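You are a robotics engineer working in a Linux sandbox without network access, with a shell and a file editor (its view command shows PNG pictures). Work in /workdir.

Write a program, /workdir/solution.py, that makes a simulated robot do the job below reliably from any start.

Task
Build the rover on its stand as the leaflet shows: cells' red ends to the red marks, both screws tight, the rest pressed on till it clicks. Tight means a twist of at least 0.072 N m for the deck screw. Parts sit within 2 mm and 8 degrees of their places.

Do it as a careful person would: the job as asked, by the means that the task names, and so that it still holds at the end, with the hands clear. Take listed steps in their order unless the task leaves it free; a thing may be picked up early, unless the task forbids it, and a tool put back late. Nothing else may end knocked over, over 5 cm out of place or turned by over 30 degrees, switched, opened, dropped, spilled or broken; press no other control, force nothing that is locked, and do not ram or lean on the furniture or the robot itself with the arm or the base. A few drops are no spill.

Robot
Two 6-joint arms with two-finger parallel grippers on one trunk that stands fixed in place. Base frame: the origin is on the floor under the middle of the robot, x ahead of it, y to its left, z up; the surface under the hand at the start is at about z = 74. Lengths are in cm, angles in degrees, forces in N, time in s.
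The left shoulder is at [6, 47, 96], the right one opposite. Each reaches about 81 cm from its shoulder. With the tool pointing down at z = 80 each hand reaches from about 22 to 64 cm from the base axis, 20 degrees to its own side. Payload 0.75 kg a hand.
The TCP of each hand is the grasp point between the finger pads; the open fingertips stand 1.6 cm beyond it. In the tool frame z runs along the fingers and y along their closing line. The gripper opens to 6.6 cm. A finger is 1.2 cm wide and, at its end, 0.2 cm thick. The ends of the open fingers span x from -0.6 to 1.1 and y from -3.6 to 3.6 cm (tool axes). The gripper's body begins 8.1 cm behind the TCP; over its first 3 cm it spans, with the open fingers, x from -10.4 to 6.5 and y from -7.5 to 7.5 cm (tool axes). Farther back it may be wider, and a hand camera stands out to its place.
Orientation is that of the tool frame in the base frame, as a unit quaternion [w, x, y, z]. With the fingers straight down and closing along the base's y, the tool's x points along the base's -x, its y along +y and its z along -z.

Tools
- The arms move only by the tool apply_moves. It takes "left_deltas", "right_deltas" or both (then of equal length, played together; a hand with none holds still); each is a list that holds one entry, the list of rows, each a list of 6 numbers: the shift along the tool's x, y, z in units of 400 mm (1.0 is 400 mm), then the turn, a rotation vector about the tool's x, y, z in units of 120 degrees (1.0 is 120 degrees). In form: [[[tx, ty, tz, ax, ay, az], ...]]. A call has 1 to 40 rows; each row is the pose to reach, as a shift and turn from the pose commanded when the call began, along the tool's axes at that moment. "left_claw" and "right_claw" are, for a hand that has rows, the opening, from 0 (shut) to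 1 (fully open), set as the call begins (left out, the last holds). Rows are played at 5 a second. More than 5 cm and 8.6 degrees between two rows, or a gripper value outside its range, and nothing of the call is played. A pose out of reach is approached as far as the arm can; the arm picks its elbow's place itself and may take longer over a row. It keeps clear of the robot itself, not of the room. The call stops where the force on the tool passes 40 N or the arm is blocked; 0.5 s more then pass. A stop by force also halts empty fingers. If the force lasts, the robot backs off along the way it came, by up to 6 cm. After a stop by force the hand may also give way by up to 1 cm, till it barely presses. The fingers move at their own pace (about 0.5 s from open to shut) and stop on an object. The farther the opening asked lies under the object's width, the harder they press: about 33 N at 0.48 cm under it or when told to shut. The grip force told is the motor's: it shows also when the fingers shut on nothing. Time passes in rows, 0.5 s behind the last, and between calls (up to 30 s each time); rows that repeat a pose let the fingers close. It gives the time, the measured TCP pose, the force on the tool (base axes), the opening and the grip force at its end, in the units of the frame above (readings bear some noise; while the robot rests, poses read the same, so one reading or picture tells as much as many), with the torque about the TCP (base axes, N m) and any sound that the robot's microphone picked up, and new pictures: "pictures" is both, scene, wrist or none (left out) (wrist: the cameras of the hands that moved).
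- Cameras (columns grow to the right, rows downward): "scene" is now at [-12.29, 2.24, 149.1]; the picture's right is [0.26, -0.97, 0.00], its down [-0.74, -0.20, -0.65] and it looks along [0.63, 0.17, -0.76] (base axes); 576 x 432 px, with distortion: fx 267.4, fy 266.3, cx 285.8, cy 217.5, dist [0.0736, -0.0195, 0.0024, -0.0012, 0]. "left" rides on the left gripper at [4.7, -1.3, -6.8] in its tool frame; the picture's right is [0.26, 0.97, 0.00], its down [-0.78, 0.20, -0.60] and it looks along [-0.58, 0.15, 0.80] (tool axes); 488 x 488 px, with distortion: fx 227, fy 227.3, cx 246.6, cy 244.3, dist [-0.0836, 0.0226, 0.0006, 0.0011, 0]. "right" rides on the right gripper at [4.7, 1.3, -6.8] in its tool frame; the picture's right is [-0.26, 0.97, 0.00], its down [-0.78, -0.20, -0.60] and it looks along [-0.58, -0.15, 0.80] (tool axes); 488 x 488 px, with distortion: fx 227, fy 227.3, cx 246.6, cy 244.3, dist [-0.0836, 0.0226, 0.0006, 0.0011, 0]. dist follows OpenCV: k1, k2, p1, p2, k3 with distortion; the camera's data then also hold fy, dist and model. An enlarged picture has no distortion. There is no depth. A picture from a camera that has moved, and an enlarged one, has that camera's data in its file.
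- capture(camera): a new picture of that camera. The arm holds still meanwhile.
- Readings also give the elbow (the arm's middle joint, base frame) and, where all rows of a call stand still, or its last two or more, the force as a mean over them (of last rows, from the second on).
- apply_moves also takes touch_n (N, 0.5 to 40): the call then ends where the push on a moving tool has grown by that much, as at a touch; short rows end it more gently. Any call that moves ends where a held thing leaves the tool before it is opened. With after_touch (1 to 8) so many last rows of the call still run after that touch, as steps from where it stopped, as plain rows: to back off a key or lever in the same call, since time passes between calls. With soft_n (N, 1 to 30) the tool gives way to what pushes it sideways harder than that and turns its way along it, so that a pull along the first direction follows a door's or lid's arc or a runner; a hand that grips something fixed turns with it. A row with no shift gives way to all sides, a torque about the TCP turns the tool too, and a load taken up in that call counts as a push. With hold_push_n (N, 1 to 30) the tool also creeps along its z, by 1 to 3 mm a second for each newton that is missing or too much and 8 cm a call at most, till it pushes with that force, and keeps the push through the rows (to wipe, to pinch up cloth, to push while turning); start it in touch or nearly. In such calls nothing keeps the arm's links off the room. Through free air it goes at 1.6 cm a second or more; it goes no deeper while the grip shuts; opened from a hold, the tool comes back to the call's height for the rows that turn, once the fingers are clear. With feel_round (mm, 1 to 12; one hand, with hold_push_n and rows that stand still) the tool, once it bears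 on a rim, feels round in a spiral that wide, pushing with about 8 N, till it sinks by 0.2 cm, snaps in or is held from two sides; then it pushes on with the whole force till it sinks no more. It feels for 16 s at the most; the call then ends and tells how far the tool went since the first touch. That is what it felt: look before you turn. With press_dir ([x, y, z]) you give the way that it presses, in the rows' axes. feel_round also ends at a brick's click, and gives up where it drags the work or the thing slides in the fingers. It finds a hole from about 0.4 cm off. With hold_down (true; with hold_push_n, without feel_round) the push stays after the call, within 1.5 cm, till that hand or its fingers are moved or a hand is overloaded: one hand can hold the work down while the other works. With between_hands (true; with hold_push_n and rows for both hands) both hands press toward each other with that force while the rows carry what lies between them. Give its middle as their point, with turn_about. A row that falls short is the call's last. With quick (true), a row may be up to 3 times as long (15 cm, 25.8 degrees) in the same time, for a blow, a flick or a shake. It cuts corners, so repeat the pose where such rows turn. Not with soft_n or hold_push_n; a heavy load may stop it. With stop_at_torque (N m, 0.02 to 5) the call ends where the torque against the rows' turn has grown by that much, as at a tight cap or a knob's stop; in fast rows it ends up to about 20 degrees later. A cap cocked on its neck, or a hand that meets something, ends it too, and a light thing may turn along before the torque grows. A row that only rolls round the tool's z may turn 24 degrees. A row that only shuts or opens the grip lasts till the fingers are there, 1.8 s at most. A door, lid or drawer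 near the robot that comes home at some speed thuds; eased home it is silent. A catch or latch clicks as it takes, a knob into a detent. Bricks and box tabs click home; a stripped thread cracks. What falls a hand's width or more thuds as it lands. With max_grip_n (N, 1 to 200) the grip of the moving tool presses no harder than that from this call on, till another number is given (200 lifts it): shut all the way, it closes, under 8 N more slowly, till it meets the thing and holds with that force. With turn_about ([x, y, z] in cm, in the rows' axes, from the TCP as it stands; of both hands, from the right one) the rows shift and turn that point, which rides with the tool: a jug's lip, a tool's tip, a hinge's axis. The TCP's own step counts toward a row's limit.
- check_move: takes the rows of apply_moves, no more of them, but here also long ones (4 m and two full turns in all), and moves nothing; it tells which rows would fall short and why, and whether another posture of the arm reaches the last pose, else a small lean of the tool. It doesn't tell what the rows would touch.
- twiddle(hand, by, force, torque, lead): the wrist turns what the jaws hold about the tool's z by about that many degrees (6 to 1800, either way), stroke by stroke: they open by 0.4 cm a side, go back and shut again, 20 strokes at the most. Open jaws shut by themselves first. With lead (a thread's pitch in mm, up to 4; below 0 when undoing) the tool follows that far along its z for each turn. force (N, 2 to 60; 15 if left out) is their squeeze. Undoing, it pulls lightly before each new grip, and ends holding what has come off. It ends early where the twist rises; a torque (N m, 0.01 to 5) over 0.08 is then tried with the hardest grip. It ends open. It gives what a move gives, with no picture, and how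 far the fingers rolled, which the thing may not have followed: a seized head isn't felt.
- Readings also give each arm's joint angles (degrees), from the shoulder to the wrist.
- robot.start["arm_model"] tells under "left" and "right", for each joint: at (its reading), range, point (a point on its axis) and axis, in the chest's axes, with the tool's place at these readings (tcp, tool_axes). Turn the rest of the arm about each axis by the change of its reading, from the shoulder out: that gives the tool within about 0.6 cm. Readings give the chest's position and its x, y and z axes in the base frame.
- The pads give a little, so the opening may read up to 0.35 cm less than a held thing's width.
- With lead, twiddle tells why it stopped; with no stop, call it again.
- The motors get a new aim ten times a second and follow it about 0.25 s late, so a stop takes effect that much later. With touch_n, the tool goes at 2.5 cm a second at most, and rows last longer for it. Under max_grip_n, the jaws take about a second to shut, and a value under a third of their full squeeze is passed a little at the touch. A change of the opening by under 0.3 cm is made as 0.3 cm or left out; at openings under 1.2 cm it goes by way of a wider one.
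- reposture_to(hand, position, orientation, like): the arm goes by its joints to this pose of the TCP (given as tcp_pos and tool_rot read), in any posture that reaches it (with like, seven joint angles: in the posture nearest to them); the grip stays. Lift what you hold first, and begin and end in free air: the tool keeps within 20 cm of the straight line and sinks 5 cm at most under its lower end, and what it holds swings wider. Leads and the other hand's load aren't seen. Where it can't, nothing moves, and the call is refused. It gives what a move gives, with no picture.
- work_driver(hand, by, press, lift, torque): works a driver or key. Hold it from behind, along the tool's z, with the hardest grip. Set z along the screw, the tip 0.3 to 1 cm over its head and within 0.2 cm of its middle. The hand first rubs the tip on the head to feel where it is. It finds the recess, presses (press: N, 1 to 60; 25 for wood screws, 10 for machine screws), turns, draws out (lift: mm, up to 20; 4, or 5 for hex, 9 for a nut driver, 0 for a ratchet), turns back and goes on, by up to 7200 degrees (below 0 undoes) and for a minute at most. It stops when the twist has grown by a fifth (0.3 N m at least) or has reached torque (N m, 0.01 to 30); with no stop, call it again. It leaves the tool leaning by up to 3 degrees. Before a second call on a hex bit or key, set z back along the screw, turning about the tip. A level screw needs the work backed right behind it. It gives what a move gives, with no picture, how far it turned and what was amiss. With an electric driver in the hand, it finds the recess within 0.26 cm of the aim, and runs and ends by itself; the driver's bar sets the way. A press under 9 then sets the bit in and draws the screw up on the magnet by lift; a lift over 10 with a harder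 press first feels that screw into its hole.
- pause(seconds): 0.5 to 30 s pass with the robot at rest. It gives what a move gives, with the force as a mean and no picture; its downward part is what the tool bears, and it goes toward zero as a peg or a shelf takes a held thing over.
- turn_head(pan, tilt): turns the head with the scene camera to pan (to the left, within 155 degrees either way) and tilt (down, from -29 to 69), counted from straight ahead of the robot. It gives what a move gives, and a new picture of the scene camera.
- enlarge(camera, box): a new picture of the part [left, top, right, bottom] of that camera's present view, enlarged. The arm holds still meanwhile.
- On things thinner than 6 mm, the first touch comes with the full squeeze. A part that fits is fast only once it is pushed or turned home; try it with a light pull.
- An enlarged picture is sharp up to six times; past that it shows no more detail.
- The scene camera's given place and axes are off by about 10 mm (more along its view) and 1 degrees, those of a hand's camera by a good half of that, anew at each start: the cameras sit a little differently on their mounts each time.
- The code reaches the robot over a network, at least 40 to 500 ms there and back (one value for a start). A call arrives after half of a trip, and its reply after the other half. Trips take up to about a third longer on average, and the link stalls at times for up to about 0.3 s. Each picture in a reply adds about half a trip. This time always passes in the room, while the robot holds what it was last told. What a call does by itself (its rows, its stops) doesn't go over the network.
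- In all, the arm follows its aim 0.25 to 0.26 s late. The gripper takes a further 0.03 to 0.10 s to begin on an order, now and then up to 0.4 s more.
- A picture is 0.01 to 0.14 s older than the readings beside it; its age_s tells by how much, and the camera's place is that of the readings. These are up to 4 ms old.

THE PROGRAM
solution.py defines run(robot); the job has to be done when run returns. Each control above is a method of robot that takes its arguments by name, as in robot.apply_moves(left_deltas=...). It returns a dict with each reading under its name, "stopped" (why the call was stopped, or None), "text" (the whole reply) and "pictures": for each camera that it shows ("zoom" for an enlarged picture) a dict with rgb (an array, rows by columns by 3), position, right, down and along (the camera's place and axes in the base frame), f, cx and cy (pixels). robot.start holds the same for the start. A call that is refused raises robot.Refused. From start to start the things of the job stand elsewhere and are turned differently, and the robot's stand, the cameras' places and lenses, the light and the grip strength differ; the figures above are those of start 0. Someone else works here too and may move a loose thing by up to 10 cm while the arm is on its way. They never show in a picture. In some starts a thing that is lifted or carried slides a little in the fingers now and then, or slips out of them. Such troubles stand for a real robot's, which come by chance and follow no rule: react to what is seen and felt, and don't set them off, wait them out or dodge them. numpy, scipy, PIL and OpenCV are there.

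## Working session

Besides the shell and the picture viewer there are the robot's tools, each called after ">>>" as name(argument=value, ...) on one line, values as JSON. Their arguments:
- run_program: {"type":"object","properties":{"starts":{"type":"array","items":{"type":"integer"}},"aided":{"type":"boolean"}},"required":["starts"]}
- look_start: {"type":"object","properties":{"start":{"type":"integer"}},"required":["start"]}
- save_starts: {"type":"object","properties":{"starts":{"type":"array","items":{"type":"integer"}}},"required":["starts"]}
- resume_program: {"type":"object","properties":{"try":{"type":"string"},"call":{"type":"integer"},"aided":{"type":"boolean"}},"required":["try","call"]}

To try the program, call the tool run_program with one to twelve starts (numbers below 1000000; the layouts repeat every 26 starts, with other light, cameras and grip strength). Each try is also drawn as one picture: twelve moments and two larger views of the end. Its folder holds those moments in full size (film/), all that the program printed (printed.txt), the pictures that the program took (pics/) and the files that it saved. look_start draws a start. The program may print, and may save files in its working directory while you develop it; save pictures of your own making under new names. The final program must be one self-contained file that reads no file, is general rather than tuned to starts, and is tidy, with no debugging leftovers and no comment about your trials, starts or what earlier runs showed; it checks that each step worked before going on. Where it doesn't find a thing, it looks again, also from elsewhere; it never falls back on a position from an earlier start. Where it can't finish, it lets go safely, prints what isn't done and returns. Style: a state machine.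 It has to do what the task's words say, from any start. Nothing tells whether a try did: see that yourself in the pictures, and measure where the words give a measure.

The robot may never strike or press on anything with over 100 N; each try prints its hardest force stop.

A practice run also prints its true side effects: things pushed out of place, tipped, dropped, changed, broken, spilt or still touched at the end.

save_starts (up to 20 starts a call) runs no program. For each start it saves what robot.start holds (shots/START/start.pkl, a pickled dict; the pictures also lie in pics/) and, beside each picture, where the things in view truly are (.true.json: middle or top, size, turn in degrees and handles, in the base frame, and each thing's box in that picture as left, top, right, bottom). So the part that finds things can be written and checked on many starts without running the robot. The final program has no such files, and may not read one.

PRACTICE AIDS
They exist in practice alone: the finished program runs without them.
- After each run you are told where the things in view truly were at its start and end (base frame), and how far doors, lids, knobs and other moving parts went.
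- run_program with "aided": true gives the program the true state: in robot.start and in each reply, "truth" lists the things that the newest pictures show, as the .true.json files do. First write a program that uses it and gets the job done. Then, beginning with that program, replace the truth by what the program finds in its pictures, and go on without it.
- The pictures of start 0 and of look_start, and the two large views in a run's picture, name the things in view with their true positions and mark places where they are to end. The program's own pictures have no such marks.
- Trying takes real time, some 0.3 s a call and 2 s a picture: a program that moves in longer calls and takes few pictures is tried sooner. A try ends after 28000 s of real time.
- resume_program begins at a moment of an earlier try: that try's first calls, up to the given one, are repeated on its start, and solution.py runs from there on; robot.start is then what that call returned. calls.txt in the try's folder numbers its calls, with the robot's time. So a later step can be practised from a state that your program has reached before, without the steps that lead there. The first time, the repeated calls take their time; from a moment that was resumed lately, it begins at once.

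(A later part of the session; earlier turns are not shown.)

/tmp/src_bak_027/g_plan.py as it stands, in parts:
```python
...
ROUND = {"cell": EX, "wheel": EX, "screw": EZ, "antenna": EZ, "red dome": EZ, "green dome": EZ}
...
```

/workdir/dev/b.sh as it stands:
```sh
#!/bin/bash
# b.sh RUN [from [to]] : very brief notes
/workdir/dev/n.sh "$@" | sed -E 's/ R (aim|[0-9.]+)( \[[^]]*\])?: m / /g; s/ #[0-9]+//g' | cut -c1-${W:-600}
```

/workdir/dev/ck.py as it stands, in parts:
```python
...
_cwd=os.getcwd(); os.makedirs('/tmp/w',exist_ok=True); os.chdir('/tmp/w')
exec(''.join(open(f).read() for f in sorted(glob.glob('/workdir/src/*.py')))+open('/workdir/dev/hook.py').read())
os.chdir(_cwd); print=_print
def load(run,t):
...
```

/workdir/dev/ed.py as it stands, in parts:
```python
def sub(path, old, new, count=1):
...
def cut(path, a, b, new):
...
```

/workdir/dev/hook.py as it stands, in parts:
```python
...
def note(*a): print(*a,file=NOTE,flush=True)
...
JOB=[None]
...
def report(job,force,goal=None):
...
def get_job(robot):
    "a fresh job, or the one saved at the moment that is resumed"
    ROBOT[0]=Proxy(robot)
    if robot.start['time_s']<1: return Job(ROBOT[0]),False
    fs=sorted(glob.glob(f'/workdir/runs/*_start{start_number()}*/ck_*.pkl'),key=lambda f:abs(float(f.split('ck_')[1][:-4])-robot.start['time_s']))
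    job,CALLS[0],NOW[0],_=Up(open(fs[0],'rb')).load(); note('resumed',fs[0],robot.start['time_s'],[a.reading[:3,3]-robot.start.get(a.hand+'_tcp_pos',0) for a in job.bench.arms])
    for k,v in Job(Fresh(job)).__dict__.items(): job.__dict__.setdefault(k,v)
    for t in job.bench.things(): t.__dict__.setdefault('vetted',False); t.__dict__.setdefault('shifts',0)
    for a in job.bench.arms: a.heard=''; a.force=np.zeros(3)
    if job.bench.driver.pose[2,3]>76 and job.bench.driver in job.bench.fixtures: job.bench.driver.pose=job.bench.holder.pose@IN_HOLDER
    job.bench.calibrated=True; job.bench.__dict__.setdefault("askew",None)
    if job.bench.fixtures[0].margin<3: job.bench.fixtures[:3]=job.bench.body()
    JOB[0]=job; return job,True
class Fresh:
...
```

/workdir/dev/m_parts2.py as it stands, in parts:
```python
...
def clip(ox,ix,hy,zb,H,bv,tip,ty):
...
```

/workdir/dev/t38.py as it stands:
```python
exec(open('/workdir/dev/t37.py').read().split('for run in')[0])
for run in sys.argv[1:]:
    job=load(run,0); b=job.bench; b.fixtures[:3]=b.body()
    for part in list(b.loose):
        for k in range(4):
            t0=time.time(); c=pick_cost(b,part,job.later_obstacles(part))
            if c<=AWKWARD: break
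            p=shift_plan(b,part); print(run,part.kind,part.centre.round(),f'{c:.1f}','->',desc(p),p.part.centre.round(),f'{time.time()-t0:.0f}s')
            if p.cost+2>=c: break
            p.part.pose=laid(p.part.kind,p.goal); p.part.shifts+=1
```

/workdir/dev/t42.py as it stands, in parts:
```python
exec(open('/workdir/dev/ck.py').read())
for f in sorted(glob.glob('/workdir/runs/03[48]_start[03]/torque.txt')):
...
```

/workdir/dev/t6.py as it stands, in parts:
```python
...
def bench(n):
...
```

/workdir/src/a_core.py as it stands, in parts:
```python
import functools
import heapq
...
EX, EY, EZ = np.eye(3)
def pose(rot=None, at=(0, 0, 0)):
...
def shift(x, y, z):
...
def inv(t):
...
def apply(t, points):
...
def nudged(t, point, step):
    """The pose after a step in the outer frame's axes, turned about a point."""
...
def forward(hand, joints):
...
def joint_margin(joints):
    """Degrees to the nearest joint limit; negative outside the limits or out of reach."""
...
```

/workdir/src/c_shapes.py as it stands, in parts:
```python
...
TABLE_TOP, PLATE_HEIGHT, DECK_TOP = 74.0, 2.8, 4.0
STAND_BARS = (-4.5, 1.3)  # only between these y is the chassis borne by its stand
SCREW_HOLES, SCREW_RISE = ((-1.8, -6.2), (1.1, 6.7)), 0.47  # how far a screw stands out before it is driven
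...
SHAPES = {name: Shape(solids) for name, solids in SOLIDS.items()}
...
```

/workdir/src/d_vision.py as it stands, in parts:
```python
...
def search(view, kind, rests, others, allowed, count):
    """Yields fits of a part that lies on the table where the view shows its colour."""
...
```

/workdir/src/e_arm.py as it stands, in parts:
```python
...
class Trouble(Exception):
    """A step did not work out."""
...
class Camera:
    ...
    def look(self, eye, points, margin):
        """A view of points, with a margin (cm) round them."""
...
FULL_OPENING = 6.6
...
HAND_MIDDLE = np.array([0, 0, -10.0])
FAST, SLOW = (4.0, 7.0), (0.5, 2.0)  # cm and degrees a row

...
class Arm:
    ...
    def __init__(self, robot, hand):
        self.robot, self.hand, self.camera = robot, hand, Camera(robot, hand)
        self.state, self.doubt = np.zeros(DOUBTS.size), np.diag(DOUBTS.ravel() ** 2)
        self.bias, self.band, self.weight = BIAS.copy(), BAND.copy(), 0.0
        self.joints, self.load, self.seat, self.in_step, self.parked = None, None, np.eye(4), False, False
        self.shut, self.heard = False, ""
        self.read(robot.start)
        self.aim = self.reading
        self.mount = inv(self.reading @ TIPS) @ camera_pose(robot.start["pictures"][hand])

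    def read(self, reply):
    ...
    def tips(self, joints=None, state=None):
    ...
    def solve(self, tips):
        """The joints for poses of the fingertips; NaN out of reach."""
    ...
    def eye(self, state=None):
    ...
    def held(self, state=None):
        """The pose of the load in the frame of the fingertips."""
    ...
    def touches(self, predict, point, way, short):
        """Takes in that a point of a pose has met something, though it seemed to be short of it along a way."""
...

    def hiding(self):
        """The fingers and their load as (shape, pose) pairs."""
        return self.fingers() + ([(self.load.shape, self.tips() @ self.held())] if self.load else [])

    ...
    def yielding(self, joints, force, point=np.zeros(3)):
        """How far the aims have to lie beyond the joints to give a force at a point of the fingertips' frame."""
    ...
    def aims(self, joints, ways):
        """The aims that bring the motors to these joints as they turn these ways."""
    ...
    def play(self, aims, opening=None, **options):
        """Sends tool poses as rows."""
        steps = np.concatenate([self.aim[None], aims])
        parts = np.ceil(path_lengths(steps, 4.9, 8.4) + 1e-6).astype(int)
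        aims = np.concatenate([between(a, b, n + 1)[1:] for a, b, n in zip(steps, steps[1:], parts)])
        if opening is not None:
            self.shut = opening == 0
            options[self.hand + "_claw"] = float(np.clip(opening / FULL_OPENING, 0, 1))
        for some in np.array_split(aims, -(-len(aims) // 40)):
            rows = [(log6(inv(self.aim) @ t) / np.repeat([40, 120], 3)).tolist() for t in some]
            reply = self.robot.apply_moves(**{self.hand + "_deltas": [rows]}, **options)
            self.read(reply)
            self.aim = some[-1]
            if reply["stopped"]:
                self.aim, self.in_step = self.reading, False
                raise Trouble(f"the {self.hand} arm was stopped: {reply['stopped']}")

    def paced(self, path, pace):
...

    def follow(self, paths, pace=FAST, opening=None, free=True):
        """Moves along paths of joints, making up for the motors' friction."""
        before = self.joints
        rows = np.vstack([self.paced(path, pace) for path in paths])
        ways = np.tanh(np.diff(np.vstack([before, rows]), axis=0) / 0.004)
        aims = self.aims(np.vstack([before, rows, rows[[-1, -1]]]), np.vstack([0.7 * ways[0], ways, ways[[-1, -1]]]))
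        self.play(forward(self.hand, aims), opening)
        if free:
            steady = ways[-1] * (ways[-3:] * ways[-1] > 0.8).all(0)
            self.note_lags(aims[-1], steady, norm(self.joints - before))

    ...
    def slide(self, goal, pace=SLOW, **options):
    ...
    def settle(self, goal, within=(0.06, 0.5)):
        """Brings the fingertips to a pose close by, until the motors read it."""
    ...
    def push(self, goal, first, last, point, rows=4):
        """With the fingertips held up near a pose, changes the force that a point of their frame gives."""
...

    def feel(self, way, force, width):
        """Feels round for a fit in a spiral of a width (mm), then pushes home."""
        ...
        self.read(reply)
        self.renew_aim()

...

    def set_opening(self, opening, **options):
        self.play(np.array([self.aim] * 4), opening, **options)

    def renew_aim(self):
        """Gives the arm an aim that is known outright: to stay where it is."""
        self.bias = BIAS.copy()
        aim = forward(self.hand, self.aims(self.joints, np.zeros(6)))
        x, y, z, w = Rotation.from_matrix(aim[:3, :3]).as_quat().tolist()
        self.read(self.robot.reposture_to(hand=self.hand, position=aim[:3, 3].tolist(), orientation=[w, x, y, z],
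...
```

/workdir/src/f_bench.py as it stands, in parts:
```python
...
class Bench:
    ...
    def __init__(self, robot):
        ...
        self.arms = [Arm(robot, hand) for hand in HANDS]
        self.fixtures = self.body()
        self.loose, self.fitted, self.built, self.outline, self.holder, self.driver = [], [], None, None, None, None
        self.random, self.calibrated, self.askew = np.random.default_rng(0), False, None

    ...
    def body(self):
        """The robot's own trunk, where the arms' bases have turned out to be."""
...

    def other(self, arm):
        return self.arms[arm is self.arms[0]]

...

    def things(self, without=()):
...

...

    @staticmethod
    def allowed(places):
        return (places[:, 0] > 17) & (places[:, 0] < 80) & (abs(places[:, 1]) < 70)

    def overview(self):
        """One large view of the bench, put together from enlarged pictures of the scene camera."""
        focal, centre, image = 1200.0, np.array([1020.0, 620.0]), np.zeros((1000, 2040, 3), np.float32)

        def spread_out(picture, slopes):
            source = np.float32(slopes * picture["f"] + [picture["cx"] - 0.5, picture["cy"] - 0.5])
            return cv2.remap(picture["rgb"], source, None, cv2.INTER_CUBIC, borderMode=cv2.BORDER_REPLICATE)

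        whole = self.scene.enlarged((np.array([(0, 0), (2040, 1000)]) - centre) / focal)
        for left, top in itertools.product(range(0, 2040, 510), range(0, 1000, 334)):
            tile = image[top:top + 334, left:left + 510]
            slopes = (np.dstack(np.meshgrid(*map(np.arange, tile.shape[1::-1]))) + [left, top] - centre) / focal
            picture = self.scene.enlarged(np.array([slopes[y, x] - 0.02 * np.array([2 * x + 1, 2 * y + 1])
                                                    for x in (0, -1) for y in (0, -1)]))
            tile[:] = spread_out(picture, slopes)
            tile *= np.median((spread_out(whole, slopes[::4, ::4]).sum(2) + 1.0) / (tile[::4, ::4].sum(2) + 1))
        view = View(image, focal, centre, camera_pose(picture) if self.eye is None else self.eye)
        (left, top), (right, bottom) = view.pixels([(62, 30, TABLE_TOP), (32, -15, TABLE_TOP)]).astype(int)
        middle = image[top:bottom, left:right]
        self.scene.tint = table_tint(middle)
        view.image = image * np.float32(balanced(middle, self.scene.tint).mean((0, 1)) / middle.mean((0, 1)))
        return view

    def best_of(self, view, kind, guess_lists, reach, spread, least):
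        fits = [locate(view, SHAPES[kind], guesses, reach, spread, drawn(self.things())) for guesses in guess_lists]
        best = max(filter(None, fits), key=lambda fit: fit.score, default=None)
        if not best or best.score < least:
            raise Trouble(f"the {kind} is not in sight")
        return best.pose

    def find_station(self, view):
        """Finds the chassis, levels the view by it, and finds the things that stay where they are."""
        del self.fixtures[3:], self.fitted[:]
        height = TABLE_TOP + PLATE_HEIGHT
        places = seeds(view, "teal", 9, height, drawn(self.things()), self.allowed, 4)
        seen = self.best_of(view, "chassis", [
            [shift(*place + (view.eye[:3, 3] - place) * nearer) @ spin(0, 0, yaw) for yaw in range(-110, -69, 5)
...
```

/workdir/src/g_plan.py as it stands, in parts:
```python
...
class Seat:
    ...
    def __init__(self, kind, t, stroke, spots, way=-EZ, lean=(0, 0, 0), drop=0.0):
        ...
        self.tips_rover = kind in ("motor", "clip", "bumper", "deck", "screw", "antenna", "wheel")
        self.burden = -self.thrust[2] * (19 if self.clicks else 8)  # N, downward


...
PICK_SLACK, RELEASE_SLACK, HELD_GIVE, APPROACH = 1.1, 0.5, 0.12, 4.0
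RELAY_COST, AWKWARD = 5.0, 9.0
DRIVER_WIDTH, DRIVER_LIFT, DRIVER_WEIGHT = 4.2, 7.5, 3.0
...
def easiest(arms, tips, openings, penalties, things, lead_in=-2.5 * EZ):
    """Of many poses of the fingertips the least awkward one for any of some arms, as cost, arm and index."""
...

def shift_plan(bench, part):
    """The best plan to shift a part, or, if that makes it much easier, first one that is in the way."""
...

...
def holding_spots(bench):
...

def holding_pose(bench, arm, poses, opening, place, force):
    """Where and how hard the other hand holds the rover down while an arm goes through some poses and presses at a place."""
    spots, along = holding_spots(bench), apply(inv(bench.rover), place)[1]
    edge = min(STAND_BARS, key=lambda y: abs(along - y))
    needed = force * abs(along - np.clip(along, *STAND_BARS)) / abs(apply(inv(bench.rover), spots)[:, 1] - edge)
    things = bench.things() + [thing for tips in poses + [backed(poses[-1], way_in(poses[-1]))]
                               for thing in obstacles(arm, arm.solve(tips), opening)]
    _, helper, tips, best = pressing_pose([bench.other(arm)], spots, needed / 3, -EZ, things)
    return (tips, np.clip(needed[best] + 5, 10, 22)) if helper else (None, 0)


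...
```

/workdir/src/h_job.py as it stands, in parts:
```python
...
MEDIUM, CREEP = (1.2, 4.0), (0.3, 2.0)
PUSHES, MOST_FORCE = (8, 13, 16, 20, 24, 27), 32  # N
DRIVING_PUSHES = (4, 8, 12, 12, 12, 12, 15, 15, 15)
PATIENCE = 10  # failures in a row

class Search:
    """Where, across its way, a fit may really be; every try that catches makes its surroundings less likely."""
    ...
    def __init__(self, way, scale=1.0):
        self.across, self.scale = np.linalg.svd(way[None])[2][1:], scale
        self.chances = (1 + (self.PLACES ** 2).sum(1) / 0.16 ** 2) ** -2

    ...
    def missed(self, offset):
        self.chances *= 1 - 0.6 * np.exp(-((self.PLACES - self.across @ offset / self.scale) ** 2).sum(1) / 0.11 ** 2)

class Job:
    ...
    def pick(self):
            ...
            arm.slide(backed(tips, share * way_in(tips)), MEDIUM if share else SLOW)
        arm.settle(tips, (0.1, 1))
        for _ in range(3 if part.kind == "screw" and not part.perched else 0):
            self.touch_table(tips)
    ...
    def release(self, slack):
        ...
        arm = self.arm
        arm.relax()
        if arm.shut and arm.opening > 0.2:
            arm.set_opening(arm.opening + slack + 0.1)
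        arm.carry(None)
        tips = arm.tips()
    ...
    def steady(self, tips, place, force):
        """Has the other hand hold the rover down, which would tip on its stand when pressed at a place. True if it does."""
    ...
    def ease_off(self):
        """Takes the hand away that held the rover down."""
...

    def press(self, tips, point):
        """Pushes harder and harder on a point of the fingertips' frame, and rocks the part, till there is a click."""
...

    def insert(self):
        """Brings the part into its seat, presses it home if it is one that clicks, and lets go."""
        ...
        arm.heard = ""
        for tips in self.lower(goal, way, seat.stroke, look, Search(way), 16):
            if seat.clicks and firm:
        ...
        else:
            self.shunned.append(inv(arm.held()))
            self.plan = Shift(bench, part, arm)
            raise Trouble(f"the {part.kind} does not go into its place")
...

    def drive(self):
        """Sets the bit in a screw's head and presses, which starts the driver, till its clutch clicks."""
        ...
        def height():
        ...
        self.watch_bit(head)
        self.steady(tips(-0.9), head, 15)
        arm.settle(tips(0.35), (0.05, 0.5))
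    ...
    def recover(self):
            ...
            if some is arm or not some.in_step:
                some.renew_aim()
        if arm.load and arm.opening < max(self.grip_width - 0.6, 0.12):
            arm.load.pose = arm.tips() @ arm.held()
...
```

```bash
cd /workdir && cat dev/ed.py; grep -n "def nudged" -A6 src/a_core.py; grep -n "def step_to" -A6 src/a_core.py; grep -n "def path_lengths" -A6 src/a_core.py; python3 - <<'E'
exec(open('/workdir/dev/ed.py').read())
A,B,G,H='src/e_arm.py','src/f_bench.py','src/g_plan.py','src/h_job.py'
# arm
sub(A,'''        self.shut, self.heard = False, ""
''','''        self.shut, self.heard, self.partner = False, "", None
''')
sub(A,'''            self.read(reply)
            self.aim = some[-1]
            if reply["stopped"]:
                self.aim, self.in_step = self.reading, False
''','''            self.read(reply)
            self.partner.read(reply)
            self.aim = some[-1]
            if reply["stopped"]:
                self.aim, self.in_step = self.idle_aim(), False
''')
sub(A,'''    def follow(self, paths, pace=FAST, opening=None, free=True):
        """Moves along paths of joints, making up for the motors' friction."""''','''    def follow(self, paths, pace=FAST, opening=None, free=True, yields=0):
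        """Moves along paths of joints, making up for the motors' friction."""''')
sub(A,"self.play(forward(self.hand, aims), opening)","self.play(forward(self.hand, aims + yields), opening)")
cut(A,'    def feel(self','    def set_opening','''    def stir(self, middle, point, across, twist, force):
        """Moves a point of the fingertips' frame once round an ellipse and twists to and fro, while it gives a force."""
        angles = np.linspace(0, 2 * np.pi, 17)
        steps = np.c_[np.c_[np.cos(angles), np.sin(angles)] @ across, np.outer(np.sin(2 * angles), twist)]
        path = self.solve(np.array([nudged(middle, apply(middle, point), step) for step in steps]))
        self.follow([np.vstack([self.joints, path])], STIRRING, free=False, yields=self.yielding(self.joints, force, point))

    def idle_aim(self):
        return forward(self.hand, self.aims(self.joints, np.zeros(6)))

    def relax(self):
        """Takes back any push."""
        self.play(np.array([self.idle_aim()] * 2))

''')
sub(A,"FAST, SLOW = (4.0, 7.0), (0.5, 2.0)  # cm and degrees a row","FAST, SLOW, STIRRING = (4.0, 7.0), (0.5, 2.0), (0.07, 0.7)  # cm and degrees a row")
sub(A,"        aim = forward(self.hand, self.aims(self.joints, np.zeros(6)))\n        x,","        aim = self.idle_aim()\n        x,")
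sub(B,'''        self.fixtures = self.body()
''','''        self.arms[1].partner, self.arms[0].partner = self.arms
        self.fixtures = self.body()
''')
cut(B,'    def other(self, arm):','    def hiding','')
import re
for f in (B,G,H):
    s=open(f).read(); s=re.sub(r'(self\.bench|bench|self)\.other\((self\.arm|arm)\)',r'\2.partner',s); open(f,'w').write(s)
sub('dev/hook.py',"    for a in job.bench.arms: a.heard=''","    job.bench.arms[1].partner,job.bench.arms[0].partner=job.bench.arms; job.bench.fixtures[:3]=job.bench.body()\n    for a in job.bench.arms: a.heard=''")
sub('dev/ck.py',"JOB[0]=job;","job.bench.arms[1].partner,job.bench.arms[0].partner=job.bench.arms; JOB[0]=job;")
# holding
sub(G,'''        self.burden = -self.thrust[2] * (19 if self.clicks else 8)  # N, downward
''','''        self.burden = self.thrust * (19 if self.clicks else 8)  # N
''')
cut(G,'def holding_pose','    things = bench.things() + [thing','''def holding_pose(bench, arm, poses, opening, place, force):
    """Where and how hard the other hand holds the rover down while an arm goes through some poses and presses at a place.

    The force, in the rover's frame, may stray; it must not tip the rover over any edge of what the stand bears."""
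    spots, place = holding_spots(bench), apply(inv(bench.rover), place)
    outward, reach = BORNE[:, :2], BORNE[:, 2]
    forces = force + STRAY_FORCE * np.vstack([normals(force), -normals(force)])
    moments = ((place[2] + 0.3) * forces[:, :2] @ outward.T - forces[:, 2:] * (outward @ place[:2] - reach)).max(0)
    needed = np.maximum(moments / (reach - apply(inv(bench.rover), spots)[:, :2] @ outward.T), 0).max(1)
''')
sub(G,"RELAY_COST, AWKWARD = 5.0, 9.0","RELAY_COST, AWKWARD, STRAY_FORCE = 5.0, 9.0, 3.5")
sub('src/c_shapes.py',"STAND_BARS = (-4.5, 1.3)  # only between these y is the chassis borne by its stand","BORNE = np.array([(0, -1, 4.5), (0, 1, 1.3), (1, 0, 5.4), (-1, 0, 5.4)])  # the edges within which the stand bears the chassis")
sub(H,"self.steady(tips(-0.9), head, 15)","self.steady(tips(-0.9), head, -15 * EZ)")
sub(H,"np.linalg.svd(way[None])[2][1:], scale","normals(way), scale")
E
grep -n "def unit" -B1 -A6 src/a_core.py; grep -n "STAND_BARS\|\.other(" src/*.py dev/hook.py
```

```text
def sub(path, old, new, count=1):
    path='/workdir/'+path; s=open(path).read(); assert old in s, (path, old); open(path,'w').write(s.replace(old,new,count))
def cut(path, a, b, new):
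    path='/workdir/'+path; s=open(path).read(); i=s.index(a); j=s.index(b,i) if b else len(s); open(path,'w').write(s[:i]+new+s[j:])
70:def nudged(t, point, step):
71-    """The pose after a step in the outer frame's axes, turned about a point."""
72-    return shift(*(point + step[:3])) @ spin(*step[3:]) @ shift(*-point) @ t
73-
74-
75-def step_to(a, b, point):
76-    """The step from pose a to pose b, as seen at a point that is given in their own frame."""
75:def step_to(a, b, point):
76-    """The step from pose a to pose b, as seen at a point that is given in their own frame."""
77-    return np.r_[apply(b, point) - apply(a, point), rotvec(b[:3, :3] @ a[:3, :3].T)]
78-
79-
80-def between(a, b, count):
81-    """So many poses on the straight way from one pose to another, both included."""
168:def path_lengths(poses, shift_unit, turn_unit):
169-    """The lengths of the steps between poses, counted in the larger of their shifts and turns."""
170-    shifts = np.linalg.norm(np.diff(poses[:, :3, 3], axis=0), axis=1)
171-    cos = (np.einsum("nij,nij->n", poses[1:, :3, :3], poses[:-1, :3, :3]) - 1) / 2
172-    return np.maximum(shifts / shift_unit, np.degrees(np.arccos(np.clip(cos, -1, 1))) / turn_unit)
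51-
52:def unit(v):
53-    v = np.asarray(v, float)
54-    return v / np.maximum(np.linalg.norm(v, axis=-1, keepdims=True), 1e-12)
55-
56-
57-def norm(v):
58-    return float(np.linalg.norm(v))
```

```bash
cd /workdir && python3 - <<'E'
exec(open('/workdir/dev/ed.py').read())
A,B,G,H='src/e_arm.py','src/f_bench.py','src/g_plan.py','src/h_job.py'
sub('src/a_core.py','def norm(v):','''def normals(v):
    """Two unit vectors square to a vector and to each other."""
    return np.linalg.svd(v[None])[2][1:]


def norm(v):''')
sub(H,"PATIENCE = 10","STIRS = (0.07, 0.13, 0.19)  # cm\nPATIENCE = 10")
sub(H,"/ 0.11 ** 2)","/ 0.16 ** 2)")
cut(H,'    def press(self, tips, point):','    def insert(self):','''    def press(self, tips, point, play=np.inf):
        """Pushes harder and harder on a point of the fingertips' frame, and rocks the part, till there is a click.

        False if a light push leaves the point farther from its place than some play."""
        arm, seat, rover = self.arm, self.todo[0], self.bench.rover[:3, :3]
        thrust, pivot, before = rover @ seat.thrust, apply(tips, point), PUSHES[0]
        sizes = abs(seat.pose[:3, :3]) @ (SHAPES[seat.kind].high - SHAPES[seat.kind].low)
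        rocks = [sign * axis * np.clip(14 / (sizes @ other), 1.3, 3.5)
                 for axis, other in itertools.permutations(np.eye(3)[seat.way == 0]) for sign in (-1, 1)]
        arm.push(tips, 0 * thrust, before * thrust, point)
        report(self, before)
        start = apply(arm.tips(), point)
        if "snap" not in arm.heard and (pivot - start) @ rover @ seat.way > play:
            return False
        for force in PUSHES[1:]:
            for rock in [0 * EZ] + (rocks + [0 * EZ] if force > PUSHES[1] else []):
                gone = norm(apply(arm.tips(), point) - start)
                if "snap" in arm.heard or gone > 0.55 or (force > before and norm(arm.force) > MOST_FORCE):
                    return True
                arm.push(nudged(tips, pivot, np.r_[0, 0, 0, rover @ rock]), thrust * before, thrust * force, point,
                         4 if force > before else 2)
                before = force
                if "snap" in arm.heard or not rock.any(): report(self, force)
        return True

    def lower(self, goal, way, stroke, look, search, tries):
        """Lowers the load along a way into a fit. Where it catches, stirs it round; then lifts it, looks and tries again.

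        Yields the pose meant for the fingertips whenever the load seems to have gone in."""
        arm, kind = self.arm, self.arm.load.kind
        middle = arm.load.shape.bounds.mean((0, 1)) * (kind != "driver")

        def tips(short):
            return shift(*aside - way * short) @ goal @ inv(arm.held())

        def carried(state):
            return arm.tips(None, state) @ arm.held(state)

        def offset():
            return apply(carried(arm.state), middle) - apply(goal, middle)

        def gap():
            return -offset() @ way * ("snap" not in arm.heard)

        def advance(short):
            arm.slide(tips(short), CREEP, free=False)
            if not short and kind != "screw":
                arm.push(tips(0), way * 0, way * 3, apply(arm.held(), middle), 2)
            report(self, round(short, 2), goal)

        stages = [(stroke - past, stroke - past + lag) for past, lag in ((0.45, 0.25), (1.2, 0.5)) if stroke > past + 0.1]
        stages.append((0, max(0.25, 0.12 * stroke)))
        for attempt in range(tries):
            aside, stirs = search.best(), [] if kind in ("screw", "driver") else list(STIRS)
            search.missed(aside)
            arm.slide(tips(stroke + 0.35))
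            look(attempt > 0)
            arm.settle(tips(stroke + 0.3), (0.045, 0.5))
            report(self, f'aim {(100 * self.bench.rover[:3, :3].T @ aside).round().astype(int)}', goal)
            for short, caught in stages:
                advance(short)
                while (before := gap()) > caught and stirs:
                    radius = stirs.pop(0)
                    arm.stir(tips(before), apply(arm.held(), middle), radius * normals(way), 10 * radius * way, 3 * way)
                    report(self, f'stir{radius}', goal)
                    if gap() < before - 0.15:
                        aside = offset() - way * (offset() @ way)
                        advance(short)
                if gap() > caught:
                    break
            else:
                yield tips(0)
            left = gap()
            arm.relax()
            if abs(left - stroke) < 0.3:
                arm.touches(carried, middle, way, left - stroke)
            arm.slide(shift(*way * (gap() - stroke - 0.4)) @ arm.tips())

''')
cut(H,'        for tips in self.lower(goal, way, seat.stroke','        else:\n            self.shunned.append(inv','''        for tips in self.lower(goal, way, seat.stroke, look, Search(way), 8):
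            if not (seat.clicks and firm) or self.press(tips, apply(arm.held(), spot), 0.2):
                break
''')
sub(H,'''        arm.relax()
        arm.slide(shift(0, 0, 1.3 - height()) @ arm.tips())
        self.ease_off()
''','''        self.draw_bit(1.3 - height())
        self.ease_off()
''')
sub(H,'    def drive(self):','''    def draw_bit(self, rise):
        """Draws the bit up out of a screw's head; while it is wedged there, wriggles it under a light pull."""
        arm, start = self.arm, self.arm.tips()
        arm.relax()
        for radius in 2 * STIRS:
            arm.stir(shift(0, 0, 0.2) @ start, arm.held()[:3, 3], radius * normals(EZ), 8 * radius * EZ, 5 * EZ)
            note('  draw', radius, (arm.tips() - start)[:3, 3], arm.force)
            if (arm.tips() - start)[2, 3] > 0.3:
                break
        arm.slide(shift(0, 0, rise) @ start, free=False)
        note('  drawn', rise, (arm.tips() - start)[:3, 3], arm.force)

    def drive(self):''')
sub(H,'''        arm.settle(tips, (0.1, 1))
        for _ in range(3 if part''','''        if norm((tips - arm.tips())[:3, 3]) > 0.9:
            raise Trouble(f"the hand can't get at the {part.kind}")
        arm.settle(tips, (0.1, 1))
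        for _ in range(3 if part''')
sub(H,'''                some.renew_aim()
''','''                with contextlib.suppress(self.robot.Refused):
                    some.renew_aim()
''')
sub('src/a_core.py','import functools','import contextlib\nimport functools')
cut(G,'    @staticmethod\n    def pinch','def shift_plan','''    @staticmethod
    def pinch(bench, part, things):
        """The least awkward of many pinches on the middles of a part's pieces, as cost, arm, pose and opening."""
        random, sizes = bench.random, np.diff(part.shape.bounds, axis=1)[:, 0]
        middles = np.vstack([(part.shape.bounds.mean(1) + share * sizes * np.eye(3)[sizes.argmax(1)])[sizes.min(1) > 0.3]
                             for share in (0, 0, -0.25, 0.25)])
        low, high = np.array([(-180, 115, -35, -0.3, 0.1, 1.3), (360, 180, 35, 0.3, 0.4, FULL_OPENING)])

        def poses(choices):
            """Each choice holds three angles, two depths of the bite, the opening, a half turn and a piece."""
            tips = np.tile(np.eye(4), (len(choices), 1, 1))
            tips[:, :3, :3] = Rotation.from_euler("ZYZ", choices[:, :3] + choices[:, 6:7] * EZ, degrees=True).as_matrix()
            tips[:, :3, 3] = apply(part.pose, choices[:, 7:]) + (tips[:, :3, [0, 2]] @ choices[:, 3:5, None])[..., 0]
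            return tips

        def best_of(arm, choices):
            tips = poses(choices)
            across = abs(tips[:, :3, 1] @ part.pose[:3, :3])
            if part.kind in ROUND:
                across = np.c_[across @ ROUND[part.kind], np.linalg.norm(across * (1 - ROUND[part.kind]), axis=1)]
            penalties = (8 * (1 - across.max(1)) + 8 * tips[:, 2, 1] ** 2 + 0.15 * choices[:, 5] + 3 * (0.4 - choices[:, 4])
                         + 0.3 * np.linalg.norm(choices[:, 7:] - part.shape.centre, axis=1))
            cost, _, best = easiest([arm], tips, choices[:, 5], penalties, things)
            return cost, choices[best or 0]

        def drawn_by_lot(count):
            return np.c_[random.uniform(low, high, (count, 6)), random.choice((0, 180), count), random.choice(middles, count)]

        found = []
        for arm in bench.arms:
            choices = drawn_by_lot(30000)
            margins = joint_margin(arm.solve(poses(choices)))
            angles = random.choice(choices[margins >= min(-4, np.quantile(margins, 0.98)), :3], len(choices))
            cost, choice = best_of(arm, np.c_[angles, choices[:, 3:]])
            for scale in (1, 0.6, 0.3, 0.15) * int(cost < np.inf):
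                choices = np.tile(choice, (1500, 1))
                choices[1:, :6] += scale * random.normal(0, (12, 6, 10, 0.15, 0.1, 0.5), (1499, 6))
                choices[:, :6] = np.clip(choices[:, :6], low, high)
                cost, choice = best_of(arm, choices)
            found.append((cost, arm, poses(choice[None])[0], choice[5]))
        return min(found, key=lambda option: option[0])


''')
sub('dev/b.sh','[0-9.]+)(','[0-9.]+)(') 
E
dev/mk.sh hook && python3 dev/t38.py 038_start1 038_start2
```

```text
2871 solution.py
038_start1 red dome [61. -4. 75.] inf -> red dome right cost 12.7 dir [ 0.57  0.25 -0.79] open 2.4 margin 3 room 0.31 0.28 [61. -4. 75.] 24s
038_start2 clip [60.  1. 75.] inf -> wheel right cost 0.8 dir [ 0.4  -0.   -0.92] open 4.2 margin 13 room 0.62 1.90 [52. -6. 77.] 14s
038_start2 clip [60.  1. 75.] inf -> clip right cost 10.5 dir [ 0.46  0.45 -0.77] open 1.6 margin 0 room 0.32 1.05 [60.  1. 75.] 23s
```

```bash
cd /workdir && ls && wc -l src/* solution.py && cat dev/mk.sh && cat dev/b.sh dev/n.sh && ls runs 2>/dev/null | tail -5
```

```text
dev
mont.py
pics
runs
shots
solution.py
src
start0
v
   178 src/a_core.py
   157 src/b_geom.py
   206 src/c_shapes.py
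   401 src/d_vision.py
   288 src/e_arm.py
   391 src/f_bench.py
   483 src/g_plan.py
   663 src/h_job.py
  2871 solution.py
  5638 total
#!/bin/bash
# mk.sh [dev files...] -> solution.py
cd /workdir; cat src/*.py $(for f in "$@"; do echo dev/$f.py; done) > solution.py; python3 -c "import ast;ast.parse(open('solution.py').read())" && wc -l solution.py
#!/bin/bash
# b.sh RUN [from [to]] : very brief notes
/workdir/dev/n.sh "$@" | sed -E 's/ R (aim|[0-9.]+)( \[[^]]*\])?: m / /g; s/ #[0-9]+//g' | cut -c1-${W:-600}
#!/bin/bash
# n.sh RUN [from-pattern [to-pattern]] : brief notes ; P=1 keeps picture lines
f=$(ls -d /workdir/runs/$1*|head -1)/notes.txt
sed -E 's/ +/ /g; s/\[ /[/g; s/ \]/]/g; s/([0-9])\. /\1 /g; s/([0-9])\.\]/\1]/g; s/\b0\./\./g; s/ w[0-9]+ / /; s/array//; s/np.float[0-9]+//; s/Trouble//' $f | sed -n "/${2:-.}/,/${3:-ZZZ}/p" | { [ -n "$P" ] && cat || grep -v '^ #'; } | grep -v '^choose\|^carry t\|^check t\|^recover t\|^set_down t' | sed -E 's/^CK call /CK/' | sed -E "s/ F \[[^]]*\]//; s/apply_moves //; s/ direct True//" | cut -c1-130 | awk '/^(pick|hunt|poke)/{printf "\n"} {printf "%s;",$0}'; echo
038_start1
038_start2
038_start3
039_start3
040_start3
```

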